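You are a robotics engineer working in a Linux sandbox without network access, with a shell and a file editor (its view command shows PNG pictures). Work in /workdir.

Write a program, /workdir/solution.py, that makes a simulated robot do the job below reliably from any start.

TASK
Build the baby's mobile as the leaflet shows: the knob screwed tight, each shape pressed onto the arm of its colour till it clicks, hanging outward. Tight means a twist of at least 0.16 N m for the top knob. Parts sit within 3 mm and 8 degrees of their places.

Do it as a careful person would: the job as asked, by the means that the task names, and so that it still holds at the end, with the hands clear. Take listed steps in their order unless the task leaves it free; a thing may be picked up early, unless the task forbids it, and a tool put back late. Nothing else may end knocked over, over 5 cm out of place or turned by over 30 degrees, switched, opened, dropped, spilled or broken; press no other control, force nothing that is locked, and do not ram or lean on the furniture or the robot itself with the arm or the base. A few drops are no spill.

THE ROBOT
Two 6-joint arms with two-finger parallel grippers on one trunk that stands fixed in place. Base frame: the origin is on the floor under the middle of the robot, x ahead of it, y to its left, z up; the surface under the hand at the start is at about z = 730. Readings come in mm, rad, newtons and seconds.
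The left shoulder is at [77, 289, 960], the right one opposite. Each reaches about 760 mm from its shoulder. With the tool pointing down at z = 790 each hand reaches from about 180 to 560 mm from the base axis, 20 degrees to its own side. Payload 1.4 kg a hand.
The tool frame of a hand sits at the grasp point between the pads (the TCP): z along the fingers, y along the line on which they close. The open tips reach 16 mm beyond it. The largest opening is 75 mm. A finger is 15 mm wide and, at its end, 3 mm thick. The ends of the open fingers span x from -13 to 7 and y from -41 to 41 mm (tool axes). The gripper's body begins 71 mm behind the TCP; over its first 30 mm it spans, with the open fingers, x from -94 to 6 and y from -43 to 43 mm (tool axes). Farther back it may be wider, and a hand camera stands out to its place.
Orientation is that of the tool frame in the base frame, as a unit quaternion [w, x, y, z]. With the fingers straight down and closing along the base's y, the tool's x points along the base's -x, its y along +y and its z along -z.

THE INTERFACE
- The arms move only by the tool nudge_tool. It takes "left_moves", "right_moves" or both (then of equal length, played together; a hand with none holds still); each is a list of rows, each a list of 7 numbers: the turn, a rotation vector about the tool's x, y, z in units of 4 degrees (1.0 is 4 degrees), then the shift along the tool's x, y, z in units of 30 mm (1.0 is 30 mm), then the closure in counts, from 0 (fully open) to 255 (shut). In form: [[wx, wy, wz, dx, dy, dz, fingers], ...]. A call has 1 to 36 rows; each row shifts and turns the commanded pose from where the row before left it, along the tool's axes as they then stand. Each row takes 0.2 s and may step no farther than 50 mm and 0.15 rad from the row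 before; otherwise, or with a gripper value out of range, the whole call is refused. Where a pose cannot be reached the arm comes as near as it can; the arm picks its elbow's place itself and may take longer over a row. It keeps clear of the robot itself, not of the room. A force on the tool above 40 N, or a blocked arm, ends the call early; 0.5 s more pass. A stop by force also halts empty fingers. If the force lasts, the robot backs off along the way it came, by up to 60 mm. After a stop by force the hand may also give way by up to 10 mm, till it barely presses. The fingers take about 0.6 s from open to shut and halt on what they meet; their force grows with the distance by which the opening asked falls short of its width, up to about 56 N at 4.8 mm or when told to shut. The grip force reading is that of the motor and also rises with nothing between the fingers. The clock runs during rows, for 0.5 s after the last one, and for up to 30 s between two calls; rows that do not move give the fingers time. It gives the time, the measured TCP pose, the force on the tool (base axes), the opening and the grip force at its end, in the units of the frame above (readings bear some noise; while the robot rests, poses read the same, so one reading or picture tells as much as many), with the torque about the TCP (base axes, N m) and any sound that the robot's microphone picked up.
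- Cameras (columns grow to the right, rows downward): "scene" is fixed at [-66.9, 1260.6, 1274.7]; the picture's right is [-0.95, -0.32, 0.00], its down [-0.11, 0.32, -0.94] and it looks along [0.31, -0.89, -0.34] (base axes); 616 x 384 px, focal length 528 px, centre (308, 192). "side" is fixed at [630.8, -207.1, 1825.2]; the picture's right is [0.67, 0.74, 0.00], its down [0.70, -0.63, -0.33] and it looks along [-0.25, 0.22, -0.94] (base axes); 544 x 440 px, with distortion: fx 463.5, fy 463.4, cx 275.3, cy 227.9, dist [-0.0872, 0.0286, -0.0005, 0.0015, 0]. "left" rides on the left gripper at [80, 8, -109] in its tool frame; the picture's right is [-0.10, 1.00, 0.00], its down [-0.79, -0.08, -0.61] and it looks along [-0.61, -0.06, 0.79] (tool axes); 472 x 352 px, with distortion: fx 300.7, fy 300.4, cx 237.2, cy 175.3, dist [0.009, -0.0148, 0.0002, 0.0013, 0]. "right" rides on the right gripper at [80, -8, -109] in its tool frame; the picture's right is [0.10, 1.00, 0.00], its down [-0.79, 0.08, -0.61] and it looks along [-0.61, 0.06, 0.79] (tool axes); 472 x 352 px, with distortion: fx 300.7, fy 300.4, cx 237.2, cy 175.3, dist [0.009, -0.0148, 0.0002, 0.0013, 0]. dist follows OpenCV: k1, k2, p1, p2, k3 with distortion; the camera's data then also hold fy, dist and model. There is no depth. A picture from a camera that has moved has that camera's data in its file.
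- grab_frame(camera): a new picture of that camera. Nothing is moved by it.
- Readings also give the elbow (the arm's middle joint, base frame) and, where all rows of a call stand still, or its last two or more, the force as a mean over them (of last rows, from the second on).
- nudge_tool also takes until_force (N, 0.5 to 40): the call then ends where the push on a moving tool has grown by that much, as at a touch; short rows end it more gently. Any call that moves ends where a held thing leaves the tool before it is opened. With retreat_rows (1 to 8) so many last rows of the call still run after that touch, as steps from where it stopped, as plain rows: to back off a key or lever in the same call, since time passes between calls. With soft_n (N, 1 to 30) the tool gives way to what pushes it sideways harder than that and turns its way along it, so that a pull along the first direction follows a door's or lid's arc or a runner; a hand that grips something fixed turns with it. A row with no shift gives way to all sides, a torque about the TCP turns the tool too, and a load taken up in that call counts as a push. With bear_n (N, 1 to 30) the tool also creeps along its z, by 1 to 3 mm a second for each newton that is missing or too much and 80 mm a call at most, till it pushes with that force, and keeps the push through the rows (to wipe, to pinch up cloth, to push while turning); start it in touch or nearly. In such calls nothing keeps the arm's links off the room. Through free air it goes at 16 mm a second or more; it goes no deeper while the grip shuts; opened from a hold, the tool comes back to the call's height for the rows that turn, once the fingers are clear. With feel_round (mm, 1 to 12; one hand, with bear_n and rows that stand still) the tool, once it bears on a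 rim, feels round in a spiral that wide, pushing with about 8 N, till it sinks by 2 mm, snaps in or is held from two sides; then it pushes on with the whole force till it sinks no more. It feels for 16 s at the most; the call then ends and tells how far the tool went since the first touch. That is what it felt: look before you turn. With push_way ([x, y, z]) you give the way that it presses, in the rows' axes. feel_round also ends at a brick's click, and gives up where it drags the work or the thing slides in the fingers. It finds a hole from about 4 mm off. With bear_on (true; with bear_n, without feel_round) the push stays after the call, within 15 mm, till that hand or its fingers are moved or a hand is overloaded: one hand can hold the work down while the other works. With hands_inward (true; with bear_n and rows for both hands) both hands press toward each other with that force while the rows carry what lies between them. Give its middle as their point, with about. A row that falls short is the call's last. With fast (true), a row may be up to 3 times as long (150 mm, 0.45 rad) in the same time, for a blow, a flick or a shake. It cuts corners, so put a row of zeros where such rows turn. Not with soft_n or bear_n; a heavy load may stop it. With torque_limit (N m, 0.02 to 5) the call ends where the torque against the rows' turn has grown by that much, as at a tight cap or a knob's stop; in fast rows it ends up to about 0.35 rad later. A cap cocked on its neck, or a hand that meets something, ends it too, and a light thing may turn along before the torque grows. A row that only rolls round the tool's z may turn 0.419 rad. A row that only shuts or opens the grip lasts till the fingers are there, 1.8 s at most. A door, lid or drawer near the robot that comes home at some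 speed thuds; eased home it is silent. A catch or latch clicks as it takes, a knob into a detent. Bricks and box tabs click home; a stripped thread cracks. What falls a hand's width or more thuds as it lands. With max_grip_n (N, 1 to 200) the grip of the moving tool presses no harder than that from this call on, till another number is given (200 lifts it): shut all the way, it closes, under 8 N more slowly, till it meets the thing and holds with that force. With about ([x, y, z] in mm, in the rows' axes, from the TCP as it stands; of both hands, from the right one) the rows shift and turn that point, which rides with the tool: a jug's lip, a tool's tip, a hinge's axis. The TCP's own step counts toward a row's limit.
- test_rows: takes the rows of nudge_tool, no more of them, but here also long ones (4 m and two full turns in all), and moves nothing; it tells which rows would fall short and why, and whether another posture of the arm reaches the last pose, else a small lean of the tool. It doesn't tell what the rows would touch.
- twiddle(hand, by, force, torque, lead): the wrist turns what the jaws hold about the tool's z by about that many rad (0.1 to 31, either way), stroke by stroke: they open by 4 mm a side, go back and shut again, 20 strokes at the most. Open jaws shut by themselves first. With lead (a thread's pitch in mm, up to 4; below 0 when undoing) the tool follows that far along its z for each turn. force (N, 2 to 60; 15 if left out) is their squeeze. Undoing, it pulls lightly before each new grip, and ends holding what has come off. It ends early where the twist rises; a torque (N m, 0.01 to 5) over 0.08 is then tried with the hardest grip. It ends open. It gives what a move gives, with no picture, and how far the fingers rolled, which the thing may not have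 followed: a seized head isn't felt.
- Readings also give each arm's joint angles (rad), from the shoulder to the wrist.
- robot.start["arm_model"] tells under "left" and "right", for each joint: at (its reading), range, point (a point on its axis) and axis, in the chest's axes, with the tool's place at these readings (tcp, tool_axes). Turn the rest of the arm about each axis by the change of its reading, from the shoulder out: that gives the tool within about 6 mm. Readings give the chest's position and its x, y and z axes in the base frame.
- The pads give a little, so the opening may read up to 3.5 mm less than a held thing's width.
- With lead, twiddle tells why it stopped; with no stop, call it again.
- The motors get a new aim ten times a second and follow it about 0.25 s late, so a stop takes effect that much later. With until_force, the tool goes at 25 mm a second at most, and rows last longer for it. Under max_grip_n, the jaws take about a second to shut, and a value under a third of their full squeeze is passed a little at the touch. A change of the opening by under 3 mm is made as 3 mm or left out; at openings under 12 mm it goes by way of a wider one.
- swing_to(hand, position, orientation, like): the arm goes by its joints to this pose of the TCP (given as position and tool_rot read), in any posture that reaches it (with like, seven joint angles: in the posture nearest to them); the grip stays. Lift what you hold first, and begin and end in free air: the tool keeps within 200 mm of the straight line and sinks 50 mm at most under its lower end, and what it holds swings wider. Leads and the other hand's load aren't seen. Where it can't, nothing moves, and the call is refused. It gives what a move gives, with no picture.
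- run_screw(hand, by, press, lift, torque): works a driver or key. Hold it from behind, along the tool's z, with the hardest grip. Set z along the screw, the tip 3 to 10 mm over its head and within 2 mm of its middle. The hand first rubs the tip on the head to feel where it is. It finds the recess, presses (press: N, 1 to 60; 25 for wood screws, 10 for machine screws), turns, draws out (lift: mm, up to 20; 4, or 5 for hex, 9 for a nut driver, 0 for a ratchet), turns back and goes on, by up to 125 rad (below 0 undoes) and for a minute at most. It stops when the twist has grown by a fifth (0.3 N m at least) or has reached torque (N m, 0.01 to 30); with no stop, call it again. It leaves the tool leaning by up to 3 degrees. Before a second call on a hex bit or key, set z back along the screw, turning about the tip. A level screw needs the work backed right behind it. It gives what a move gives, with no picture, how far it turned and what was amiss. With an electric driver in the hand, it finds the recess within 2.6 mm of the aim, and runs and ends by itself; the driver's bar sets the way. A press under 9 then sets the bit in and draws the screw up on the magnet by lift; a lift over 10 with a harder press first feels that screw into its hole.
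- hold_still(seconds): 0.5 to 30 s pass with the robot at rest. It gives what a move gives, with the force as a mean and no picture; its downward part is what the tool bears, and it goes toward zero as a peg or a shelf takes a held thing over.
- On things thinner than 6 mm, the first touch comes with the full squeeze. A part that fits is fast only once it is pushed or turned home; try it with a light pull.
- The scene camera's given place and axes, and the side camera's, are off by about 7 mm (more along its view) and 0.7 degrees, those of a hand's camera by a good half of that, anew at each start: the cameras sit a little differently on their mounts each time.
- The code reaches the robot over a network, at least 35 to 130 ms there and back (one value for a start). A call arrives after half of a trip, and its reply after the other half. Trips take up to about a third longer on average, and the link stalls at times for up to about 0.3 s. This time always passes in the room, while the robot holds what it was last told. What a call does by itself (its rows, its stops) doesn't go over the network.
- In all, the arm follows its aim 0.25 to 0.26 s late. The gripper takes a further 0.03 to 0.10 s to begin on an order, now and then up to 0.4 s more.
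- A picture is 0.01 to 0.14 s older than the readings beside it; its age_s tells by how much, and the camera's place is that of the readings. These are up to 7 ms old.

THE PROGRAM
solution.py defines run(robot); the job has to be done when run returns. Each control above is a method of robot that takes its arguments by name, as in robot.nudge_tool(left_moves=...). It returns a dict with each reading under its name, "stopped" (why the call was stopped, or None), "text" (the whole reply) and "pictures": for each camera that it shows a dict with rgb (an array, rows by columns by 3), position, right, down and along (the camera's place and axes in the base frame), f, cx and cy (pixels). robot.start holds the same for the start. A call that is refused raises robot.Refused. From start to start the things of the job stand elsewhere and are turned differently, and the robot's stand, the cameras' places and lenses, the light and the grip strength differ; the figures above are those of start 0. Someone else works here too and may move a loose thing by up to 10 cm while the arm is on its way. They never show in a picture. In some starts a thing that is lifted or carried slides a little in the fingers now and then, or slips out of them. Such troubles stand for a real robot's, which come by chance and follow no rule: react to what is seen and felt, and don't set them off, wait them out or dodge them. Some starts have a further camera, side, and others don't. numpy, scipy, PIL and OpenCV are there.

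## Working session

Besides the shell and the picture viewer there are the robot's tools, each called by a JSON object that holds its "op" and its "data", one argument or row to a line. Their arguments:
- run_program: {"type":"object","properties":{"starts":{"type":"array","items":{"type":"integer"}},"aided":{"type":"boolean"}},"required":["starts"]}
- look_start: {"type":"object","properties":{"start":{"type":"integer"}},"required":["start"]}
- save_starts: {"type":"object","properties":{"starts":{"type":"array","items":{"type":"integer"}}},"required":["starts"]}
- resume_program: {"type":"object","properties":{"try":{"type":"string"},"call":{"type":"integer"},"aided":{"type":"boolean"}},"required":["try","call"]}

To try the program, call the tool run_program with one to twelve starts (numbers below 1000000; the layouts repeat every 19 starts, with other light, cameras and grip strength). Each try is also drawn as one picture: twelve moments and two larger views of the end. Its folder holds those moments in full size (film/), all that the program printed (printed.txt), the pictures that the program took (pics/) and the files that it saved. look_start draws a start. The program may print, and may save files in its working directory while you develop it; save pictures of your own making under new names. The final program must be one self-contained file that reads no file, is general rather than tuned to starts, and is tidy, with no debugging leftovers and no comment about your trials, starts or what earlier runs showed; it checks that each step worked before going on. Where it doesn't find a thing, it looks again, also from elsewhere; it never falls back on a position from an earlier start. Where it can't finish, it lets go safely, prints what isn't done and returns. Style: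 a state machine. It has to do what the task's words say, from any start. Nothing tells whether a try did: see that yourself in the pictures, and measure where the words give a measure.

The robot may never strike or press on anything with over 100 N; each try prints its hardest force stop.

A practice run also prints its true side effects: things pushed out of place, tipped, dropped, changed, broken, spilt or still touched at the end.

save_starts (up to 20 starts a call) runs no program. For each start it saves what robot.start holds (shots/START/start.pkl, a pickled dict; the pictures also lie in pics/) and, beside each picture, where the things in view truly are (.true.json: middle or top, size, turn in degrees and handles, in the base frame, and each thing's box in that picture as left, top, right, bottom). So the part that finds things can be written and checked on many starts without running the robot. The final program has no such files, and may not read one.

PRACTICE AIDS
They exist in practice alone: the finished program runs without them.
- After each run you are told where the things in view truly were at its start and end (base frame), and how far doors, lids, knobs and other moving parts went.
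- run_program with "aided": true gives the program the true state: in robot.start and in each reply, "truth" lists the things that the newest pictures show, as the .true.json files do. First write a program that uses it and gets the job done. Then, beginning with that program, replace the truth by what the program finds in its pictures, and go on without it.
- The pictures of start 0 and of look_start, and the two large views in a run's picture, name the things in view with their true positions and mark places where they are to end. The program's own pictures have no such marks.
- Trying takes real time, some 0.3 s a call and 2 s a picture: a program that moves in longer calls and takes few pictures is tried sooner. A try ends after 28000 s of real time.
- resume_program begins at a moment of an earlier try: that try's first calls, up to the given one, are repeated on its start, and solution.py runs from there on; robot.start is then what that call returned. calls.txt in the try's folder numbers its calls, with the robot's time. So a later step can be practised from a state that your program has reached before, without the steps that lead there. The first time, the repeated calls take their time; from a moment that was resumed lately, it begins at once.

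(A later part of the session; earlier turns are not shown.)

```bash
cd /workdir; cat src/g_move.py
```

```text
# ---------------------------------------------------------------------------------------------------------------------
# Moving

# How far each joint trails its command while it moves, and how far it stands off it on average.
LAG = np.array([1.0, 4.0, 2.0, 9.0, 10.0, 12.0]) / 1000
DROOP = np.array([0.0, 0.0, -4.0, 0.0, 0.0, 0.0]) / 1000
MOST_DROOP = np.array([8, 22, 22, 40, 40, 30]) / 1000
SHAKE = np.array([2, 8, -8, -25, 25, 25]) / 1000
ROW_GRAIN = np.array([0.1] * 3 + [0.01 * DEGREE] * 3)  # the robot rounds each row to this
VIEW_RISE = -17  # degrees by which a camera looks past its target, so that the fingers don't hide it
PARKED = np.array([-0.35, -0.1, 1.65, 1.5, np.pi / 2, 0])


class Setback(Exception):
    """A step has gone wrong, and the state machine has to take stock."""


class Cell:
    """The robot's two hands and what they know of the world."""

    def __init__(self, robot):
        self.robot, self.world, self.clicked = robot, World(), False
        self.take(robot.start)
        self.hands = {side: Hand(self, side) for side in SIDES}

    def listen(self, reply):
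        self.clicked |= any(word in str(reply.get("heard")) for word in ("snap", "click"))
        return reply

    def take(self, reply):
        self.reply = self.listen(reply)
        for side in SIDES:
            self.world.read(side, arm_joints(side, self.read_pose(side)), max(0.0, reply[side + "_opening"]))

    def read_pose(self, side):
        w, x, y, z = self.reply[side + "_tool_rot"]
        return frame(self.reply[side + "_position"], Rotation.from_quat([x, y, z, w]).as_matrix())


class Hand:
    def __init__(self, cell, side):
        self.cell, self.world, self.side = cell, cell.world, side
        self.command, self.closure, self.heading, self.droop = cell.read_pose(side), 0, np.zeros(6), DROOP
        self.astray = True  # whether the robot's command may differ from the one kept here

    @property
    def other(self):
        return self.cell.hands[OTHER[self.side]]

    @property
    def pose(self):
        return self.world.pose(self.side)

    @property
    def joints(self):
        return self.world.joints[self.side]

    @property
    def opening(self):
        return self.world.opening[self.side]

    @property
    def loaded(self):
        return bool(self.world.children(self.side))

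    @property
    def force(self):
        reply = self.cell.reply
        return np.array(reply.get(self.side + "_mean force", reply[self.side + "_force"]), float)

    @property
    def torque(self):
        return np.array(self.cell.reply[self.side + "_wrist_torque"], float)

    def command_for(self, joints):
        return tool_pose(self.side, np.clip(joints, LOWEST + 0.005, HIGHEST - 0.005))

    def play(self, poses, pace=45.0, rest=1, **options):
        """Sends the command straight from pose to pose, by some mm a row at most, and lets it rest for some rows."""
        if self.astray:
            self.resync()
        command, rows = self.command, []
        for pose in poses or [command]:
            change, start = between(command, pose), command
            count = int(max(norm(change[:3]), 320 * norm(change[3:])) / pace) + 1
            for k in range(1, count + 1):
                step = (between(command, start @ untwist(change * k / count)) / ROW_GRAIN).round() * ROW_GRAIN
                rows.append([*(step[3:] / (4 * DEGREE)).tolist(), *(step[:3] / 30).tolist(), self.closure])
                command = command @ untwist(step)
        rows += [[0] * 6 + [self.closure]] * rest
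        for first in range(0, len(rows), 36):
            reply = self.cell.robot.nudge_tool(**{self.side + "_moves": rows[first:first + 36]}, **options)
            self.cell.take(reply)
            trouble = reply["stopped"] or next((reply[key] for key in reply if "out of reach" in key), None)
            if trouble:
                for hand in self.cell.hands.values():
                    hand.command, hand.astray = self.cell.read_pose(hand.side), True
                raise Setback(f"the {self.side} hand was stopped: {trouble}")
        self.command = command

    def resync(self):
        """After a call that has moved the command by an unknown amount, sets it anew to where the hand is."""
        self.droop, self.astray = DROOP, False
        self.command = tool_pose(self.side, np.clip(self.joints + DROOP, LOWEST + 0.02, HIGHEST - 0.02))
        x, y, z, w = Rotation.from_matrix(self.command[:3, :3]).as_quat().tolist()
        with suppress(self.cell.robot.Refused):
            reply = self.cell.robot.swing_to(hand=self.side, position=self.command[:3, 3].tolist(), orientation=[w, x, y, z],
                                             like=self.cell.reply[self.side + "_joint angles"])
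            self.cell.take(reply)

    def aim(self, joints, coming_from):
        """The command with which the joints come to rest at these readings."""
        self.heading = np.where(np.abs(joints - coming_from) > LAG / 2, np.sign(joints - coming_from), self.heading)
        return joints + self.droop + 0.8 * LAG * self.heading

    def learn(self, gain=0.5):
        """After a move through free air, notes how far the joints stand off their command."""
        offset = arm_joints(self.side, self.command) - self.joints - 0.8 * LAG * self.heading
        if not (np.abs(offset) < 2 * MOST_DROOP + 0.02).all():
            self.astray = True
            raise Setback(f"the {self.side} hand hasn't followed its command")
        self.droop = np.clip(self.droop + gain * (offset - self.droop), -1.6 * MOST_DROOP, 1.6 * MOST_DROOP)
        if (np.abs(offset) > MOST_DROOP + 0.003).any() and not self.loaded:
            log('resync', offset * 1000)
            self.resync()

    def reach(self, pose):
        joints = self.world.joints_for(self.side, pose)
        if leeway(joints) < -0.03:
            raise Setback(f"out of the {self.side} hand's reach")
        return joints

    def make_room(self, joints, gap=90):
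        """Parks the other hand, if it is empty and this one would come near it at these readings."""
        if not self.other.loaded and arms_gap(self.world, self.world.joints | {self.side: joints}) < gap:
            self.other.travel(PARKED, polite=True)

    def travel(self, joints, margin=14.0, polite=False):
        """Goes to these joint readings by a route that keeps clear of everything; if polite, the other hand stays."""
        if not polite:
            self.make_room(joints)
        path = Obstacles(self.world, self.side).route(self.joints, joints, self.opening, margin)
        if path is None and not polite and not self.other.loaded:
            self.other.travel(PARKED, polite=True)
            path = Obstacles(self.world, self.side).route(self.joints, joints, self.opening, margin / 2)
        if path is None:
            raise Setback(f"no way for the {self.side} hand")
        path = [arm_joints(self.side, self.command)] + path[1:-1] + [self.aim(joints, path[-2])]
        pace = 60 if self.loaded else 85
        poses = []
        for start, end in zip(path, path[1:]):
            parts = np.linspace(0, 1, int(max(2, LEVERS @ np.abs(end - start) / pace)) + 1)[1:]
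            eased = 0.5 * parts + 0.25 * (1 - np.cos(np.pi * parts))
            poses += [self.command_for(start + (end - start) * part) for part in eased]
        self.play(poses, rest=2)
        self.learn()

    def line(self, pose, pace=12.0, free=True):
        """Goes straight to a true pose; free tells that nothing will be touched there."""
        self.play([self.command_for(self.aim(self.reach(pose), self.joints))], pace)
        if free:
            self.learn()

    def push(self, pose, force, point, pace=3.0):
        """Gives the command with which the tool, held up at this true pose, pushes with a force at one of its points.

        If the wrist can't take the pose, the tool stays turned as it is.
        """
        if leeway(self.world.joints_for(self.side, pose)) < 0:
            pose = frame(self.miss(pose, point)) @ self.pose
        joints = self.reach(pose)
        self.heading = np.zeros(6)
        self.play([self.command_for(joints + self.droop + self.world.give(self.side, joints, force, point))], pace, rest=2)

    def sweep(self, poses, force=np.zeros(3), fast=False):
        """Goes through some true poses without a stop, pushing with a force."""
        path = [self.joints] + [self.reach(pose) for pose in poses]
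        commands = [self.command_for(self.aim(end, start) + self.world.give(self.side, end, force))
                    for start, end in zip(path, path[1:])]
        self.play(commands, 135 if fast else 45, rest=2, fast=fast)

    def miss(self, pose, point):
        """How far a point of the tool frame is from where a true pose has it."""
        return carried(pose, np.asarray(point, float)) - carried(self.pose, np.asarray(point, float))

    def settle(self, pose, point, within, tries):
        """Shakes the joints free of their friction and corrects the command, till a point of the tool is in place."""
        self.heading = np.zeros(6)
        for attempt in range(tries):
            joints = self.reach(pose) + self.droop
            self.play([self.command_for(joints + SHAKE * (-1) ** k * (1 - k / 8)) for k in range(9)], rest=0)
            if self.force[2] > 12:
                raise Setback(f"the {self.side} hand rests on something")
            self.learn(0.4 if attempt else 0.7)
            log('   settle', self.miss(pose, point))
            if norm(self.miss(pose, point) * (1, 1, 0.4)) < within:
                break

    def shove(self, way, point):
        """Shifts a point of the tool frame by the first three joints alone, as the wrist's friction would lead it astray."""
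        points, axes, tool = self.world.chain(self.side, self.joints)
        change = np.linalg.solve(np.cross(axes[:3], carried(tool, point) - points[:3]).T, way)
        self.play([self.command_for(arm_joints(self.side, self.command) + np.append(change, np.zeros(3)))])

    def withdraw(self):
        """Takes a load up, or empty fingers back if they are close to something, by the way that frees the hand best."""
        obstacles, start, back = Obstacles(self.world, self.side), self.pose, -self.pose[:3, 2]

        def gaps(way):
            joints = self.world.joints_for(self.side, frame(way) @ start)
            return obstacles.gaps(joints, self.opening).clip(None, 14) if leeway(joints) > 0 else np.full(4, -FAR)

        now = obstacles.gaps(self.joints, self.opening).clip(None, 14)
        directions = (UP, unit(3 * UP + back)) if self.loaded else (back, UP, unit(back + UP))
        ways = [length * direction for direction in directions for length in (45, 30, 20)]
        ways = [way for way in ways if all((gaps(part * way) > np.minimum(now, 3) - 1)[:3].all() for part in (0.3, 0.65, 1))]
        if ways and (now.min() < 14 or self.loaded):
            self.line(frame(max(ways, key=lambda way: gaps(way).sum().round())) @ start, 6)

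    def set_down(self):
        """Lowers the load till it or the hand is about to touch what lies under it."""
        obstacles, start = Obstacles(self.world, self.side), self.pose
        depth = 0
        while obstacles.spare(self.world.joints_for(self.side, shift(z=-depth - 2) @ start), self.opening, 0.5) > 0:
            depth += 2
        self.line(shift(z=-depth) @ start, 8, free=False)

    def open(self, opening=FULL_OPENING):
        closure = int(np.clip(round(255 * (1 - opening / FULL_OPENING)), 0, 255))
        if closure != self.closure:
            self.closure = closure
            self.play([])

    def grip(self, newtons=200):
        self.closure = 255
        self.play([], rest=4, max_grip_n=newtons)

    def sight(self):
        reply = self.cell.listen(self.cell.robot.grab_frame(camera=self.side))
        return Sight(self.world, self.side, reply["pictures"][self.side])

    def look(self):
        sight = self.sight()
        sight.study()
        return sight

    def vantage(self, targets, distances, direction=UP, within=60, avoid=(), through=(), others=()):
        """Joint readings from which the camera has a clear view of some points, or None.

        The view comes from near one direction and across those to avoid. The things named in through may be in its way.
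        The arm stays well away from the other one, as it stands and at the readings in others.
        """
        world, targets = self.world, np.atleast_2d(targets)
        ways = RANDOM.normal(size=(40000, 3))
        ways /= norm(ways, axis=1, keepdims=True)
        ways = ways[ways @ unit(direction) > np.cos(within * DEGREE)][:6000]
        rolls = np.cross(ways, RANDOM.normal(size=ways.shape))
        rolls /= norm(rolls, axis=1, keepdims=True)
        lengths = RANDOM.uniform(*distances, len(ways))
        eyes = np.tile(np.eye(4), (len(ways), 1, 1))
        eyes[:, :3] = np.stack([rolls, np.cross(rolls, ways), -ways, targets.mean(0) + ways * lengths[:, None]], 2)
        tools = eyes @ spin(AHEAD, VIEW_RISE) @ inverse(world.value[self.side, "camera"])
        joints = world.rough_joints(self.side, tools)
        cost = (posture_cost(joints) + np.abs(np.nan_to_num(joints) - self.joints) @ LEVERS / 1500
                + 1.5 * lengths / distances[0] + np.arccos(ways @ unit(direction)) / (within * DEGREE))
        for way in avoid:
            cost += 4 * np.maximum(0, np.abs(ways @ unit(way)) - 0.35)
        obstacles, screens = Obstacles(world, self.side), Obstacles(world, self.side, dict.fromkeys(through))
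        order = np.argsort(cost)[:np.isfinite(cost).sum()]
        order = order[obstacles.roomy(tools[order])]
        for k in order[:400]:
            lines = np.linspace(targets, eyes[k, :3, 3], 40)[3:-4].reshape(-1, 3)
            if screens.tree.query(lines, distance_upper_bound=8)[0].min() > 7 and screens.off_fixed(lines).min() > 5:
                gap = min(arms_gap(world, {self.side: joints[k], self.other.side: each}) for each in (self.other.joints, *others))
                if gap > 50 and obstacles.spare(joints[k], self.opening, np.array([20, 20, 22, 20])) > 0:
                    return world.joints_for(self.side, tools[k])
        return None
```

```bash
cd /workdir; python3 - <<'EOF'
exec(open('dev/ed.py').read())
sub('''    def __init__(self, world, side, poses=None, other_arm=True):
        self.world, self.side = world, side
''','''    def __init__(self, world, side, poses=None, other_arm=True, headroom=BODY_HEADROOM):
        self.world, self.side, self.headroom = world, side, headroom
''')
sub('''self.off_ground(carried(tool, BODY_PIECES.corners)).min() - BODY_HEADROOM)''','''self.off_ground(carried(tool, BODY_PIECES.corners)).min() - self.headroom)''')
sub('''{side: Obstacles(world, side, gone, other_arm=False) for side in self.sides}''','''{side: Obstacles(world, side, gone, False, BODY_HEADROOM - squeeze) for side in self.sides}''')
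EOF
./mk.py -r runs/055_start110 146 -r 055_start122 749 2>&1 | tail; ./mk.py -r 055_start110 146 -r 055_start122 749; ./ff 055_start122 700 790 "" 200 | tail -50
```

```text
Traceback (most recent call last):
  File "/workdir/./mk.py", line 6, in <module>
    run=glob.glob(f'runs/{a[1]}')[0];c=pickle.load(open(run+'/cks.pkl','rb'));n=int(a[2]);n=max(k for k in c if k<=n);a=a[3:]
        ~~~~~~~~~~~~~~~~~~~~~~~~~^^^
IndexError: list index out of range
resume runs/055_start110 146
resume runs/055_start122 749
--- 055_start122 700-790
[706] at grasp [-0.56 0.08 -0.03] [ 0.7 -0.7 1.4]
[707] gripped 17.0 18.0
[709] lifted 17.0 [-0.02 -0.2 -0.53 0.76 -1.11 0.25]
[709] == CARRY moon
[713] == HANG_ON moon
[719] fit [ 0.01 0.05 14.99 -0.56 0.36 -0.03] 0.10 [4.5 6.2 1.2] mast [322.6 65.6] [-0.08 -0.22]
[724] fit [ 0.71 -0.27 13.47 -0.23 0.22 -0.06] 0.10 [ 0.1 0.6 -0.7] mast [322.65 65.65] [-0.07 -0.23]
[728] fit [ 0.23 0.2 14.01 -0.08 0.03 -0.06] 0.10 [2.1 3.1 0.3] mast [322.68 65.68] [-0.08 -0.24]
[729] peck 0 [ 0.3 0.06 3.87 -1.29 0.45 -0.12] [-1.2 -3.7 -1.2]
[731] fit [ 0.13 -0.28 4.74 -1.38 0.75 0.07] 0.10 [-1.2 -3.7 -1.2] mast [322.65 65.88] [-0.02 -0.33]
[731] == PRESS moon
[732] press 8 False [-1.89 -0.88 -0.06 -0.94 0.22 0.05] [-1. -2.59 7.92] [310, 61, 760], 50.0, 0 [313, 61, 856], 166.0, 1)
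[733] press 12 False [-3.46 0.1 -1.44 -1.33 0.29 0.42] [ 0.29 0.27 16.55] [310, 62, 760], 50.0, 0 [313, 61, 856], 166.0, 2)
[734] press 16 False [-4.04 0.69 -3.55 -1.53 0.65 1.2 ] [ 0.02 -1.8 20.61] [310, 62, 760], 50.0, 0 [314, 61, 856], 167.0, 2)
[735] press 16 False [-0.93 2.02 -4.3 -1.4 1.89 1.75] [-0.24 -2.96 13.33] [310, 62, 760], 50.0, 0 [315, 61, 856], 168.0, 3)
[736] press 16 False [-6.9 1.56 -5.16 -0.21 0.19 2.9 ] [ 2.68 0.16 25.66] [310, 62, 760], 50.0, 0 [313, 61, 856], 169.0, 2)
[737] press 16 False [-4.01 0.62 -4.1 1.16 0.91 2.35] [ 0.98 -0.32 20.77] [310, 62, 760], 50.0, 0 [314, 60, 856], 168.0, 2)
[738] press 16 False [-3.62 6.92 -4.65 -2.36 1.29 2.46] [ 1.96 -3.03 19.07] [310, 62, 760], 50.0, 0 [315, 63, 856], 168.0, 3)
[739] press 22 False [-5. 1.23 -7.77 -0.95 1.51 3.36] [ 2.18 1.66 25.84] [310, 62, 760], 50.0, 0 [314, 60, 856], 169.0, 3)
[740] press 22 False [-2. 3.96 -8.2 -1.4 2.37 2.89] [ 0.33 -2.06 19.36] [310, 62, 760], 50.0, 0 [316, 61, 856], 169.0, 4)
[741] press 22 False [ -8.08 2.22 -11.45 -0.38 0.87 3.75] [ 4.51 0.82 27.97] [310, 62, 760], 50.0, 0 [313, 60, 856], 169.0, 2)
[742] press 22 False [-5.89 0.7 -8.82 0.54 1.43 3.19] [ 1.99 0.73 25.57] [310, 62, 760], 50.0, 0 [314, 60, 856], 169.0, 3)
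[743] press 22 False [ -4.79 6.8 -10.05 -2.95 1.78 2.8 ] [ 3. -3.45 23.69] [310, 62, 760], 49.0, 0 [315, 63, 856], 168.0, 3)
[744] press 28 False [ -6.51 1.66 -13.62 -1.37 1.77 3.27] [ 2.33 0.35 29.17] [310, 62, 760], 49.0, 0 [314, 60, 856], 169.0, 3)
[745] press 28 False [ -3.98 3.28 -13.9 -1.64 3.23 2.74] [ 0.72 -1.99 22.95] [310, 62, 760], 49.0, 0 [316, 61, 856], 168.0, 4)
[746] press 28 False [ -9.42 3.97 -14.58 -0.44 1.66 3.78] [ 5.31 2.48 37.44] [310, 62, 760], 49.0, 0 [314, 61, 856], 169.0, 3)
[747] == RELEASE moon
[749] == VERIFY moon
[751] seated [ 0.2 -0.02 0.45 -0.22 0.4 -4.62] [-0.07 -1.26] 0.2055173170439048
[751] The moon sits home, though no click was heard.
[751] == CHOOSE moon
[751] == TURN knob
[756] recapture moon moon [0]
[759] top grip 28.2 54.1
[760] hub stroke 157.5 180 [-4.52 2.83 -1.02] [ 0.08 -0.07 0.29] [-0.46 -1.85 0.57]
[765] after turn [322.38 64.52 739.32] [-0.05 0.01] [310, 59, 760], -97.0, 0 [310, 59, 856], 19.0, 0) 31.357110766360762
[765] == TURN knob
[770] top grip 28.5 54.0
[771] hub stroke 30.0 31.357110766360762 [-3.27 1.95 0.08] [-0.05 -0.04 0.52] [ 0.41 -0.46 0.11]
[772] resync [ 1.31 -1.39 3.02 0.49 -9.05 -43.27]
[777] after turn [322.32 65.23 739.33] [ 0.01 -0.04] [310, 60, 760], -109.0, 0 [310, 60, 856], 6.0, 0) 18.722924570895245
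[777] == TURN knob
[782] top grip 28.5 54.3
[783] hub stroke 15.0 18.722924570895245 [-3.66 2.62 0.03] [0.01 0.01 0.39] [-0.22 0.71 0.47]
[787] after turn [322.25 64.56 739.33] [0.01 0.13] [310, 59, 760], -127.0, 0 [310, 59, 856], -11.0, 0) 1.0068655736093604
[787] == CHOOSE knob
[787] == LOCATE foot
[790] == CHOOSE foot
[790] == PICK star right cost 2.3 w 6 [ 382. -193.] lean 18/18
```

{"op": "resume_program", "data": {
  "try": "runs/055_start122",
  "call": 749,
  "aided": true
}}

```text
start 122: the program ran to its end; ended at 1886 s after 249 calls; force stops 0; side effects: none; picture: runs/056_start122/film.png
truly, at the start (base frame, mm): weighted foot middle [527.0, -192.0, 760.0], turned -85.0 degrees; mobile mast middle [316.0, -145.0, 749.0], turned 117.0 degrees; hub disc middle [522.0, -20.0, 743.0], turned 139.0 degrees; yellow and blue arm middle [476.0, 212.0, 748.0], turned -98.0 degrees; pink and teal arm middle [344.0, 144.0, 748.0], turned -92.0 degrees; orange and purple arm middle [409.0, 142.0, 748.0], turned 88.0 degrees; top knob middle [452.0, -50.0, 751.0], turned -5.0 degrees; yellow hanging star middle [449.0, -411.0, 745.0], turned 89.0 degrees; blue hanging cloud middle [366.0, -532.0, 799.0], turned -2.0 degrees; pink hanging heart middle [276.0, -469.0, 744.0], turned 178.0 degrees; teal hanging fish middle [496.0, -535.0, 800.0], turned -2.0 degrees; orange hanging sun middle [265.0, -328.0, 741.0], turned 178.0 degrees; purple hanging moon middle [555.0, -371.0, 755.0], turned 5.0 degrees; green project board middle [416.0, -148.0, 782.0], turned -92.0 degrees
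truly, at the end (base frame, mm): weighted foot middle [314.0, 57.0, 760.0], turned 36.0 degrees; mobile mast middle [314.0, 57.0, 856.0], turned 152.0 degrees; hub disc middle [314.0, 57.0, 915.0], turned -149.0 degrees; yellow and blue arm middle [313.0, 57.0, 928.0], turned 30.0 degrees; pink and teal arm middle [313.0, 57.0, 938.0], turned 91.0 degrees; orange and purple arm middle [314.0, 57.0, 948.0], turned 151.0 degrees; top knob middle [314.0, 57.0, 961.0], turned 41.0 degrees; yellow hanging star middle [410.0, 114.0, 897.0], turned 29.0 degrees; blue hanging cloud middle [217.0, 1.0, 903.0], turned 29.0 degrees; pink hanging heart middle [312.0, 169.0, 907.0], turned 90.0 degrees; teal hanging fish middle [314.0, -55.0, 913.0], turned 88.0 degrees; orange hanging sun middle [216.0, 112.0, 915.0], turned 152.0 degrees; purple hanging moon middle [409.0, -2.0, 915.0], turned 151.0 degrees; green project board middle [416.0, -147.0, 782.0], turned -92.0 degrees; toddler t-shirt middle [558.0, 488.0, 765.0], its own corners (two of the hem, then the upper outer ends) [[465.0, 464.0, 734.0], [558.0, 458.0, 731.0], [634.0, 423.0, 733.0], [526.0, 583.0, 731.0]], the middle of its top edge [649.0, 529.0, 739.0], 22% lying open
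[751 0s] verify (moon): it hasn't gone home
[998 1886s] The mobile is built.
calls 998 clock 1886 real 821 cpu 88
```

```bash
cd /workdir; ls runs | tail -3; ./ff 056_start122 749 830 "" 200 | head -50
```

```text
055_start122
055_start123
056_start122
--- 056_start122 749-830
[749] == VERIFY moon
[751] seated [ 0.23 0.08 0.73 -0.13 0.3 -4.64] [-0.03 -1.26] 0.20188719123387877
[751] verify (moon): it hasn't gone home
[751] == RECOVER moon
[753] recapture moon moon [0]
[753] == CHOOSE moon
[753] == LOCATE moon
[759] == CHOOSE moon
[759] == PICK moon left cost 1.1 w 18 seat lean 24/30
[768] at grasp [-0.54 0.41 -0.17] [-1.5 0.7 2.1]
[769] gripped 17.0 18.0
[771] lifted 17.0 [-0.2 -0.34 -0.85 -1.04 -0.33 -0.06]
[771] == CARRY moon
[773] == HANG_ON moon
[775] recapture orange/purple arm mast [0]
[778] fit [ 0.26 1.87 16.47 -0.24 0.09 -0.39] 0.19 [ 1.6 -1.4 1.2] mast [322.06 66.98] [-1.25 -1.16]
[785] fit [-0.22 -0.63 12.85 -0.07 0.03 -0.18] 0.17 [-1.2 2. -1.7] mast [322.13 67.12] [-1.24 -1.22]
[786] peck 0 [-0.1 -0.67 3.36 0.64 1.05 -0.2 ] [-3.2 2.5 -0.5]
[788] fit [-0.04 -0.4 3.17 0.68 0.91 -0.35] 0.19 [-3.2 2.5 -0.5] mast [322.3 67.25] [-1.28 -1.32]
[788] == PRESS moon
[789] press 8 False [-1.04 0.69 -0.92 0.4 0.02 -2.05] [-0.66 0.46 6.57] [310, 63, 760], 49.0, 0 [313, 62, 856], 169.0, 2)
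[790] press 12 False [-1. -0.58 -3.21 0.04 0.6 -0.34] [-0.88 1.76 9.71] [310, 63, 760], 49.0, 0 [314, 61, 856], 169.0, 3)
[791] press 16 False [-0.16 0.27 -5. 0.25 0.39 -0.28] [ 1.25 -0.3 16.16] [310, 63, 760], 49.0, 0 [315, 61, 856], 169.0, 4)
[792] press 16 False [-0.02 1.18 -5.03 0.76 3.01 -0.17] [-1.3 0.74 14.66] [310, 63, 760], 49.0, 0 [315, 61, 856], 169.0, 4)
[793] press 16 False [ 0. 0.26 -5.39 0.27 -1.43 0.12] [ 3.46 -0.1 17.25] [310, 63, 760], 49.0, 0 [315, 61, 856], 169.0, 4)
[794] press 16 False [-0.14 -0.46 -5.07 2.41 0.58 0.12] [-0.93 1.61 14.83] [309, 63, 760], 49.0, 0 [315, 61, 856], 169.0, 4)
[795] press 16 False [ 0.29 1.42 -5.51 -1.96 0.52 0.11] [ 2.69 -1.2 17.21] [309, 63, 760], 49.0, 0 [316, 61, 856], 169.0, 4)
[796] nudge_tool heard: snap
[796] press 22 True [-1.8 -0.07 -9.16 0.31 1.02 0.11] [ 1.59 1.88 20.82] [309, 63, 760], 49.0, 0 [316, 61, 856], 169.0, 4)
[797] == RELEASE moon
[799] == VERIFY moon
[801] seated [-0.04 -0.16 0.07 0.64 -0.02 0.58] [-0.13 -1.89] 0.13099702814864794
[801] == CHOOSE moon
[801] == TURN knob
[808] top grip 28.5 53.7
[809] hub stroke 157.5 180 [-3.97 2.7 -0.07] [ 0.19 -0.09 0.36] [-3.92 -0.8 0.68]
[814] after turn [324.6 63.08 739.32] [-0.06 0.11] [312, 58, 760], -93.0, 0 [312, 58, 856], 23.0, 0) 33.818067134910564
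[814] == TURN knob
[819] top grip 28.5 54.1
[820] hub stroke 37.5 33.818067134910564 [-3.34 2.06 0.35] [0. 0.04 0.39] [1.22 0.55 0.39]
[824] after turn [322.44 61.33 739.32] [-0.04 0.09] [310, 56, 760], -133.0, 0 [310, 56, 856], -17.0, 0) -5.746891868578729
[824] == CHOOSE knob
[824] == LOCATE foot
[827] == CHOOSE foot
[827] == PICK star right cost 2.3 w 6 [ 367. -193.] lean 18/18
```

{"op": "resume_program", "data": {
  "try": "runs/055_start110",
  "call": 146,
  "aided": true
}}

```text
start 110: the program ran to its end; ended at 487 s after 107 calls; force stops 0; side effects: wj mobile board is still touched; picture: runs/057_start110/film.png
truly, at the start (base frame, mm): weighted foot middle [475.0, 24.0, 760.0], turned 87.0 degrees; mobile mast middle [320.0, 87.0, 749.0], turned 104.0 degrees; hub disc middle [738.0, 360.0, 734.0], turned -4.0 degrees; yellow and blue arm middle [468.0, 378.0, 748.0], turned -90.0 degrees; pink and teal arm middle [325.0, 460.0, 748.0], turned 79.0 degrees; orange and purple arm middle [403.0, 378.0, 748.0], turned 90.0 degrees; top knob middle [470.0, 189.0, 751.0], turned 61.0 degrees; yellow hanging star middle [489.0, -167.0, 745.0], turned 93.0 degrees; blue hanging cloud middle [383.0, -297.0, 799.0], turned 0.0 degrees; pink hanging heart middle [303.0, -128.0, 744.0], turned -104.0 degrees; teal hanging fish middle [513.0, -297.0, 800.0], turned 0.0 degrees; orange hanging sun middle [315.0, -178.0, 745.0], turned -172.0 degrees; purple hanging moon middle [575.0, -359.0, 755.0], turned -50.0 degrees; green project board middle [420.0, 88.0, 782.0], turned -90.0 degrees
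truly, at the end (base frame, mm): weighted foot middle [308.0, 84.0, 760.0], turned -90.0 degrees; mobile mast middle [308.0, 84.0, 856.0], turned 89.0 degrees; hub disc middle [738.0, 360.0, 734.0], turned -4.0 degrees; yellow and blue arm middle [468.0, 378.0, 748.0], turned -90.0 degrees; pink and teal arm middle [325.0, 460.0, 748.0], turned 79.0 degrees; orange and purple arm middle [403.0, 378.0, 748.0], turned 90.0 degrees; top knob middle [470.0, 189.0, 751.0], turned 61.0 degrees; yellow hanging star middle [489.0, -167.0, 745.0], turned 93.0 degrees; blue hanging cloud middle [383.0, -297.0, 799.0], turned 0.0 degrees; pink hanging heart middle [303.0, -128.0, 744.0], turned -104.0 degrees; teal hanging fish middle [513.0, -297.0, 800.0], turned 0.0 degrees; orange hanging sun middle [315.0, -178.0, 745.0], turned -172.0 degrees; purple hanging moon middle [575.0, -359.0, 755.0], turned -54.0 degrees; green project board middle [420.0, 88.0, 782.0], turned -90.0 degrees; baby mobile leaflet middle [741.0, 60.0, 863.0], turned -100.0 degrees; toddler t-shirt middle [558.0, 738.0, 765.0], its own corners (two of the hem, then the upper outer ends) [[465.0, 714.0, 734.0], [558.0, 708.0, 731.0], [634.0, 673.0, 733.0], [526.0, 833.0, 731.0]], the middle of its top edge [649.0, 779.0, 739.0], 22% lying open
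[159 307s] pick (disc): the fingers don't get round it
[175 335s] pick (disc): the fingers don't get round it
[190 366s] pick (disc): the fingers don't get round it
[205 394s] pick (disc): the fingers don't get round it
[221 423s] pick (disc): the fingers don't get round it
[237 456s] pick (disc): the fingers don't get round it
[253 487s] pick (disc): the fingers don't get round it
calls 253 clock 487 real 215 cpu 35
```

```bash
cd /workdir; ./ff 057_start110 146 215 look 220 | head -90
```

```text
--- 057_start110 146-215
[146] == RECOVER disc
[148] look#148 right mast:0.97/0 pink:0.81/2 orange:0.84/1 yellow:0.98/1
[148] == CHOOSE disc
[148] == LOCATE disc
[150] look#150 left disc:0.88/6
[150] == CHOOSE disc
[150] == PICK disc left cost 3.6 w 52 seat lean 54/55
[153] look#153 left disc:0.85/28
[155] look#155 left disc:0.90/6
[159] at grasp [ 5.18 -0.01 2.33] [-20.1 -2.1 18.2]
[159] pick (disc): the fingers don't get round it
[159] == RECOVER disc
[162] look#162 left disc:0.91/10
[162] == CHOOSE disc
[162] == LOCATE disc
[165] look#165 left disc:0.95/11
[165] == CHOOSE disc
[165] == PICK disc left cost 3.1 w 52 seat lean 55/55
[168] look#168 left disc:0.84/5
[170] look#170 left disc:0.88/2
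[175] at grasp [3.94 0.23 2.29] [-16.5 -1.6 14.3]
[175] pick (disc): the fingers don't get round it
[175] == RECOVER disc
[178] look#178 left disc:0.89/9
[178] == CHOOSE disc
[178] == LOCATE disc
[181] look#181 left disc:0.91/11
[181] == CHOOSE disc
[181] == PICK disc left cost 4.1 w 52 seat lean 55/55
[184] look#184 left disc:0.87/14
[186] look#186 left disc:0.91/1
[190] at grasp [4.38 0.4 2.48] [-17.9 -2.1 14.8]
[190] pick (disc): the fingers don't get round it
[190] == RECOVER disc
[193] look#193 left disc:0.91/6
[193] == CHOOSE disc
[193] == LOCATE disc
[196] look#196 left disc:0.88/7
[196] == CHOOSE disc
[196] == PICK disc left cost 5.1 w 52 seat lean 55/55
[199] look#199 left disc:0.89/7
[201] look#201 left disc:0.85/11
[205] at grasp [5.2 0.37 2.43] [-16.7 -0.7 13.9]
[205] pick (disc): the fingers don't get round it
[205] == RECOVER disc
[208] look#208 left disc:0.92/9
[208] == CHOOSE disc
[208] == LOCATE disc
[211] look#211 left disc:0.96/7
[211] == CHOOSE disc
[211] == PICK disc left cost 6.1 w 52 seat lean 55/55
[214] look#214 left disc:0.83/7
```

```bash
cd /workdir; for r in 047_start72 048_start110 045_start15; do n=$(grep -n "PICK disc" runs/$r/log.txt | head -1 | cut -d: -f1); echo "--- $r"; sed -n "${n},$((n+22))p" runs/$r/log.txt | cut -c1-200; done
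```

```text
--- 047_start72
[160 291s] == PICK disc real 306 cpu 32 left cost 4.2 w 52 seat lean 50/50
[163 302s] look#163 left 0.1s disc:0.80/4
[165 304s] look#165 left 0.0s disc:0.85/14
[166 307s]    settle [ 0.76 -0.25  0.7 ]
[167 308s] near grasp [-5.32  0.33 -7.74]
[168 309s] near grasp [ 0.62 -0.28  0.93]
[168 309s] at grasp [ 0.62 -0.28  0.93] [ 3.9 -1.3  5.1]
[169 311s] gripped 49.8 52
[171 313s] look#171 left 0.0s disc:0.78/5
[171 313s] lifted 49.8 [ 0.79 -0.64 -0.31  3.29  1.84 -0.21]
[171 313s] == CARRY disc real 326 cpu 33
[175 332s] look#175 left 0.2s board:0.89/7 disc:0.97/2 mast:0.92/6 star:0.85/0 fish:0.88/1 moon:0.84/0
[175 332s] == SLIDE_ON disc real 353 cpu 34
[176 333s] vantage [ 0.57 -0.03  1.63  1.1   1.03  1.31]
[178 337s] look#178 right 0.3s board:0.97/4 disc:0.93/1 heart:0.94/0 sun:0.90/1 foot:0.93/0 mast:0.74/0 knob:1.00/0 leaflet:0.91/9 yellow:0.80/0
[179 340s]    settle [ 1.12 -1.11  0.22]
[180 343s]    settle [-1.37  0.29 -1.19]
[181 345s]    settle [-0.73  0.47 -0.34]
[182 345s] look#182 left 0.2s board:0.90/17 disc:0.94/0 mast:0.89/1 sun:0.94/0 star:0.84/0 fish:0.89/0 moon:0.81/0
[183 345s] look#183 right 0.4s board:0.95/13 foot:0.93/1 heart:0.92/1 sun:0.93/0 knob:0.91/0 mast:0.70/1 disc:0.93/3 leaflet:0.93/2 | MISS yellow/blue arm s0.42 f0.74 c1.00 x0 L91 sh0.31
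[183 345s] fit [ 0.79 -1.66 57.62 -0.01 -0.22 -0.07] 0.24 [-2.  -0.9 -2.4] mast [316.56  75.87] [-0.22 -0.1 ]
[185 350s]    settle [ 1.45 -0.75  1.53]
[186 353s]    settle [-0.96  1.7  -1.98]
--- 048_start110
--- 045_start15
[159 275s] == PICK disc real 299 cpu 29 left cost 3.0 w 52 seat lean 50/50
[162 284s] look#162 left 0.0s disc:0.87/3
[164 286s] look#164 left 0.0s disc:0.82/3
[165 288s]    settle [0.35 0.88 0.36]
[166 290s] near grasp [-1.77 -0.5  -4.62]
[167 291s] near grasp [ 0.66 -0.77  1.11]
[168 292s] near grasp [ 0.66 -0.57  0.91]
[168 292s] at grasp [ 0.66 -0.57  0.91] [-8.1 -0.5  2.3]
[169 293s] gripped 49.2 52
[171 295s] look#171 left 0.1s disc:0.71/13
[171 295s] lifted 49.2 [ 3.6  -0.79 19.87  0.1  -0.84  0.07]
[171 295s] == CARRY disc real 316 cpu 29
[175 314s] look#175 left 0.2s board:0.95/5 mast:0.96/2 heart:0.94/1 sun:0.92/0 star:0.92/0 fish:0.92/0 moon:0.93/0 disc:0.76/9
[175 314s] == SLIDE_ON disc real 341 cpu 31
[176 316s] vantage [ 0.65 -0.11  1.67  1.05  1.13  0.97]
[178 319s] look#178 right 0.3s board:1.00/10 foot:0.90/0 mast:0.77/0 star:0.99/0 knob:1.00/0 orange:0.78/0 disc:0.98/13 leaflet:0.80/14
[179 322s]    settle [-0.82 -0.14 -1.8 ]
[180 322s] look#180 left 0.2s board:0.92/6 mast:0.98/0 heart:0.96/0 sun:0.96/1 star:0.92/0 fish:0.93/0 moon:0.89/0 disc:0.99/8
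[181 322s] look#181 right 0.2s board:0.97/0 foot:0.89/0 star:0.99/0 mast:0.82/1 orange:0.85/0 knob:1.00/0 disc:0.99/1 leaflet:0.83/3
[181 322s] fit [-2.19  3.33 55.43  1.37  0.99  0.91] 0.22 [ 0.2 -0.4 -1.8] mast [312.37  81.58] [-0.08 -0.02]
[183 327s]    settle [ 0.2   0.18 -0.11]
[184 327s] look#184 left 0.3s board:0.95/0 disc:0.98/1 mast:0.86/0 heart:0.98/0 sun:0.94/0 star:0.93/0 cloud:0.93/0 fish:0.96/0 moon:0.91/0
[185 327s] look#185 right 0.2s board:0.99/3 foot:0.91/1 star:0.99/0 mast:0.80/1 disc:0.94/1 knob:1.00/0 leaflet:0.91/3sed: -e expression #1, char 1: unknown command: ','
```

```bash
cd /workdir; sed -n '/^\[150 /,/^\[162 /p' runs/057_start110/log.txt | cut -c1-220; sed -n '/^\[165 /,/^\[178 /p' runs/057_start110/log.txt | cut -c1-220; grep -n "^15[5-9]" runs/057_start110/calls.txt | cut -c1-300; dev/r.sh dev/show.py 057_start110 2 1.5 "153,155,162,170" None
```

```text
[150 291s] look#150 left 0.0s disc:0.88/6
[150 291s] == CHOOSE disc real 9 cpu 2
[150 291s] == PICK disc real 11 cpu 4 left cost 3.6 w 52 seat lean 54/55
[153 298s] look#153 left 0.1s disc:0.85/28
[155 300s] look#155 left 0.0s disc:0.90/6
[156 302s]    settle [-1.72 -0.41 -1.41]
[157 305s]    settle [-0.24 -0.18  0.54]
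[158 306s] near grasp [7.18 0.86 0.47]
[159 307s] near grasp [ 5.18 -0.01  2.33]
[159 307s] at grasp [ 5.18 -0.01  2.33] [-20.1  -2.1  18.2]
[159 307s] pick (disc): the fingers don't get round it
[159 307s] == RECOVER disc real 26 cpu 5
[162 311s] look#162 left 0.0s disc:0.91/10
[165 317s] look#165 left 0.0s disc:0.95/11
[165 317s] == CHOOSE disc real 37 cpu 6
[165 317s] == PICK disc real 37 cpu 6 left cost 3.1 w 52 seat lean 55/55
[168 324s] look#168 left 0.1s disc:0.84/5
[170 325s] look#170 left 0.0s disc:0.88/2
[171 328s]    settle [-0.46  1.07 -0.75]
[172 330s]    settle [-2.44 -0.18 -3.31]
[173 333s]    settle [ 0.66 -0.58  2.46]
[174 334s] near grasp [6.98 0.5  0.3 ]
[175 335s] near grasp [3.94 0.23 2.29]
[175 335s] at grasp [3.94 0.23 2.29] [-16.5  -1.6  14.3]
[175 335s] pick (disc): the fingers don't get round it
[175 335s] == RECOVER disc real 53 cpu 6
[178 339s] look#178 left 0.0s disc:0.89/9
155:155 300.0 s grab_frame
156:156 302.5 s nudge_tool
157:157 304.9 s nudge_tool
158:158 306.3 s nudge_tool
159:159 307.3 s nudge_tool
```

View /workdir/runs/057_start110/film.png

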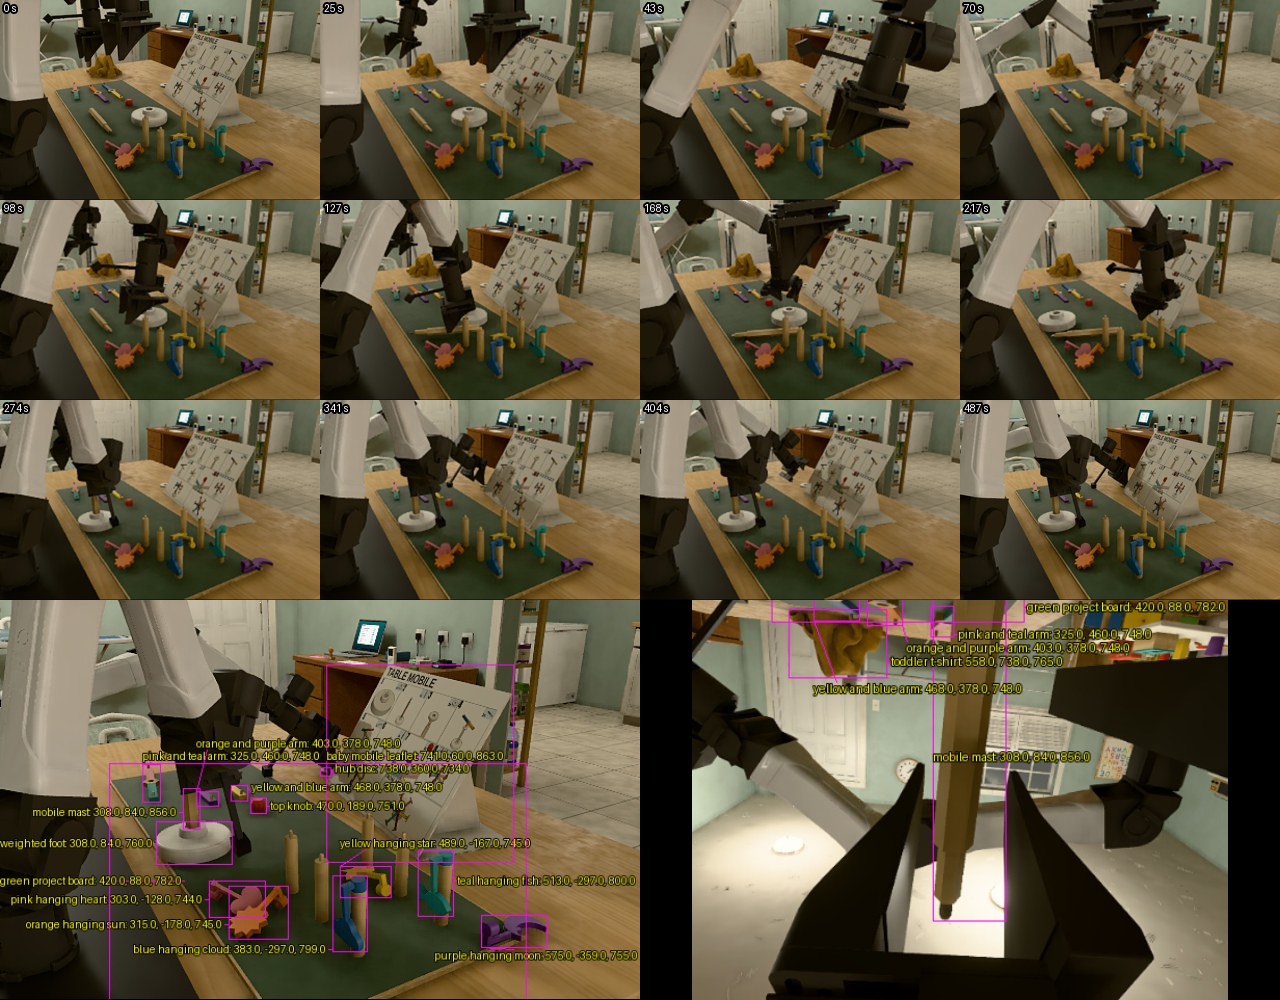

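```bash
cd /workdir; cat dev/z9.py; cat > dev/y13.py <<'EOF'
for r,n in (('057_start110',159),('057_start110',175),('057_start110',190),('047_start72',171),('045_start15',171),('048_start113',164),('047_start75',172)):
    c=pickle.load(open(rundir(r)+'/cks.pkl','rb'));k=max(k for k in c if k<=n);j=loads(c[k]);w=j.world
    print(r,k,j.state,j.part)
    for nm,T in (('now',w.pose('left')),):
        P=carried(T,BODY_PIECES.corners);g=P[:,2]-w.ground(P);i=g.argmin()
        F=carried(T,gripper_corners(62)[:-len(BODY_PIECES.corners)]);gf=F[:,2]-w.ground(F)
        print('  ',nm,'lean %.1f'%np.degrees(np.arccos(-T[2,2])),'body gap %.1f'%g[i],BODY_PIECES.corners[i].round(),P[i].round(),'off edge',off_edge(w,P[i]).round(),'finger gap %.1f'%gf.min(),F[gf.argmin()].round(),'joints',w.joints['left'].round(2), 'y up %.2f'%T[2,1])
    print('   board',w.pose('board')[:3,3].round(1),w.pose('board')[2,:3].round(3),'disc',w.pose('disc')[:3,3].round(1),'cam',w.value['left','camera'][:3,3].round(1))
EOF
dev/r.sh dev/y13.py; grep -n "def ground" -A12 src/d_est.py
```

```text
# z9.py RUNS : the body's least gap to the ground at picks and lays
import re
for r in sys.argv[1:]:
    c=pickle.load(open(rundir(r)+'/cks.pkl','rb'));L=open(rundir(r)+'/log.txt').read();ks=sorted(c);tot=0
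    for a,b in zip(ks,ks[1:]):
        j=loads(c[a]);w=j.world
        if j.state.name not in('PICK','LAY'): continue
        tot+=1
        T=j.grasp_pose() if j.state.name=='PICK' else j.over_goal(0)
        pts=carried(T,BODY_PIECES.corners);g=pts[:,2]-w.ground(pts);k=g.argmin()
        if g[k]<16:
            m=[l for l in L.split('\n') if ('at grasp' in l or '] down' in l or 'rests' in l) and a<int(l[1:].split()[0])<=b]
            print(r,a,j.state.name,j.part,'gap %.1f'%g[k],BODY_PIECES.corners[k].round(),m[:1])
    print(r,tot,flush=True)
057_start110 159 State.RECOVER disc
   now lean 52.2 body gap 6.7 [  84.   19. -112.] [599. 359. 746.] off edge 2.0 finger gap -0.6 [754. 328. 729.] joints [-0.06  1.39  0.77  0.1   1.66  0.06] y up 0.00
   board [433.1  86.3 739. ] [ 0. -0.  1.] disc [752.9 360.9 730.6] cam [  74.6   12.6 -108.1]
057_start110 175 State.RECOVER disc
   now lean 52.1 body gap 7.0 [  84.   19. -112.] [599. 357. 746.] off edge 1.0 finger gap -0.5 [754. 327. 730.] joints [-0.06  1.39  0.75  0.12  1.67  0.06] y up 0.00
   board [432.6  86.3 739. ] [ 0. -0.  1.] disc [752.  360.7 730.7] cam [  74.5   12.6 -108.1]
057_start110 190 State.RECOVER disc
   now lean 52.3 body gap 6.7 [  84.   19. -112.] [598. 357. 746.] off edge 2.0 finger gap -0.6 [753. 327. 729.] joints [-0.06  1.39  0.77  0.11  1.67  0.06] y up 0.00
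   board [432.6  86.5 739. ] [ 0. -0.  1.] disc [751.5 360.8 730.8] cam [  74.5   12.6 -108.2]
047_start72 171 State.CARRY disc
   now lean 49.4 body gap 53.2 [  84.  -19. -112.] [611. 310. 783.] off edge -6.0 finger gap 29.5 [760. 315. 759.] joints [-0.07  1.42  0.55  0.34  1.66  0.06] y up 0.00
   board [433.1  80.9 739. ] [-0. -0.  1.] disc [755.4 348.5 758.1] cam [  80.     5.5 -114. ]
045_start15 171 State.CARRY disc
   now lean 49.1 body gap 44.2 [  84.   19. -112.] [594. 350. 783.] off edge 1.0 finger gap 28.9 [749. 326. 759.] joints [-0.06  1.4   0.58  0.34  1.7   0.09] y up 0.00
   board [426.9  85.3 739. ] [-0. -0.  1.] disc [745.9 357.7 777.7] cam [  88.2    7.4 -115.7]
048_start113 164 State.CARRY disc
   now lean 49.2 body gap 47.0 [  84.  -19. -112.] [588. 219. 786.] off edge 57.0 finger gap 31.8 [717. 293. 762.] joints [0.06 1.22 0.9  0.32 2.04 0.42] y up 0.01
   board [473.7  49.4 739. ] [ 0. -0.  1.] disc [697.8 321.2 760.4] cam [  73.2    8.1 -107.2]
047_start75 171 State.RECOVER disc
   now lean 48.5 body gap 19.3 [  84.  -19. -112.] [571. 244. 758.] off edge 72.0 finger gap 2.3 [713. 288. 732.] joints [0.02 1.22 1.03 0.12 1.86 0.23] y up 0.00
   board [471.8  48.3 739. ] [0. 0. 1.] disc [698.7 319.4 731.1] cam [  76.6    5.9 -111.8]
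202:    def ground(self, points, margin=0):
203-        """The height of the board, taken to be wider by a margin, or of the table under each point."""
204-        if "board" not in self:
205-            return np.full(points.shape[:-1], BOARD_Z)
206-        on_board = (np.abs(carried(inverse(self.value["board"]), points)[..., :2]) < BOARD_HALF + margin).all(-1)
207-        return np.where(on_board, BOARD_Z, TABLE_Z)
208-
209-
```

```bash
cd /workdir; ls runs/057_start110/film/; python3 - <<'EOF'
from PIL import Image
import glob
fs=sorted(glob.glob('/workdir/runs/057_start110/film/*'))
im=Image.open(fs[-1]);print(im.size,fs[-1])
EOF
```

```text
00_0s.png
01_25s.png
02_43s.png
03_70s.png
04_98s.png
05_127s.png
06_168s.png
07_217s.png
08_274s.png
09_341s.png
10_404s.png
11_487s.png
(640, 400) /workdir/runs/057_start110/film/11_487s.png
```

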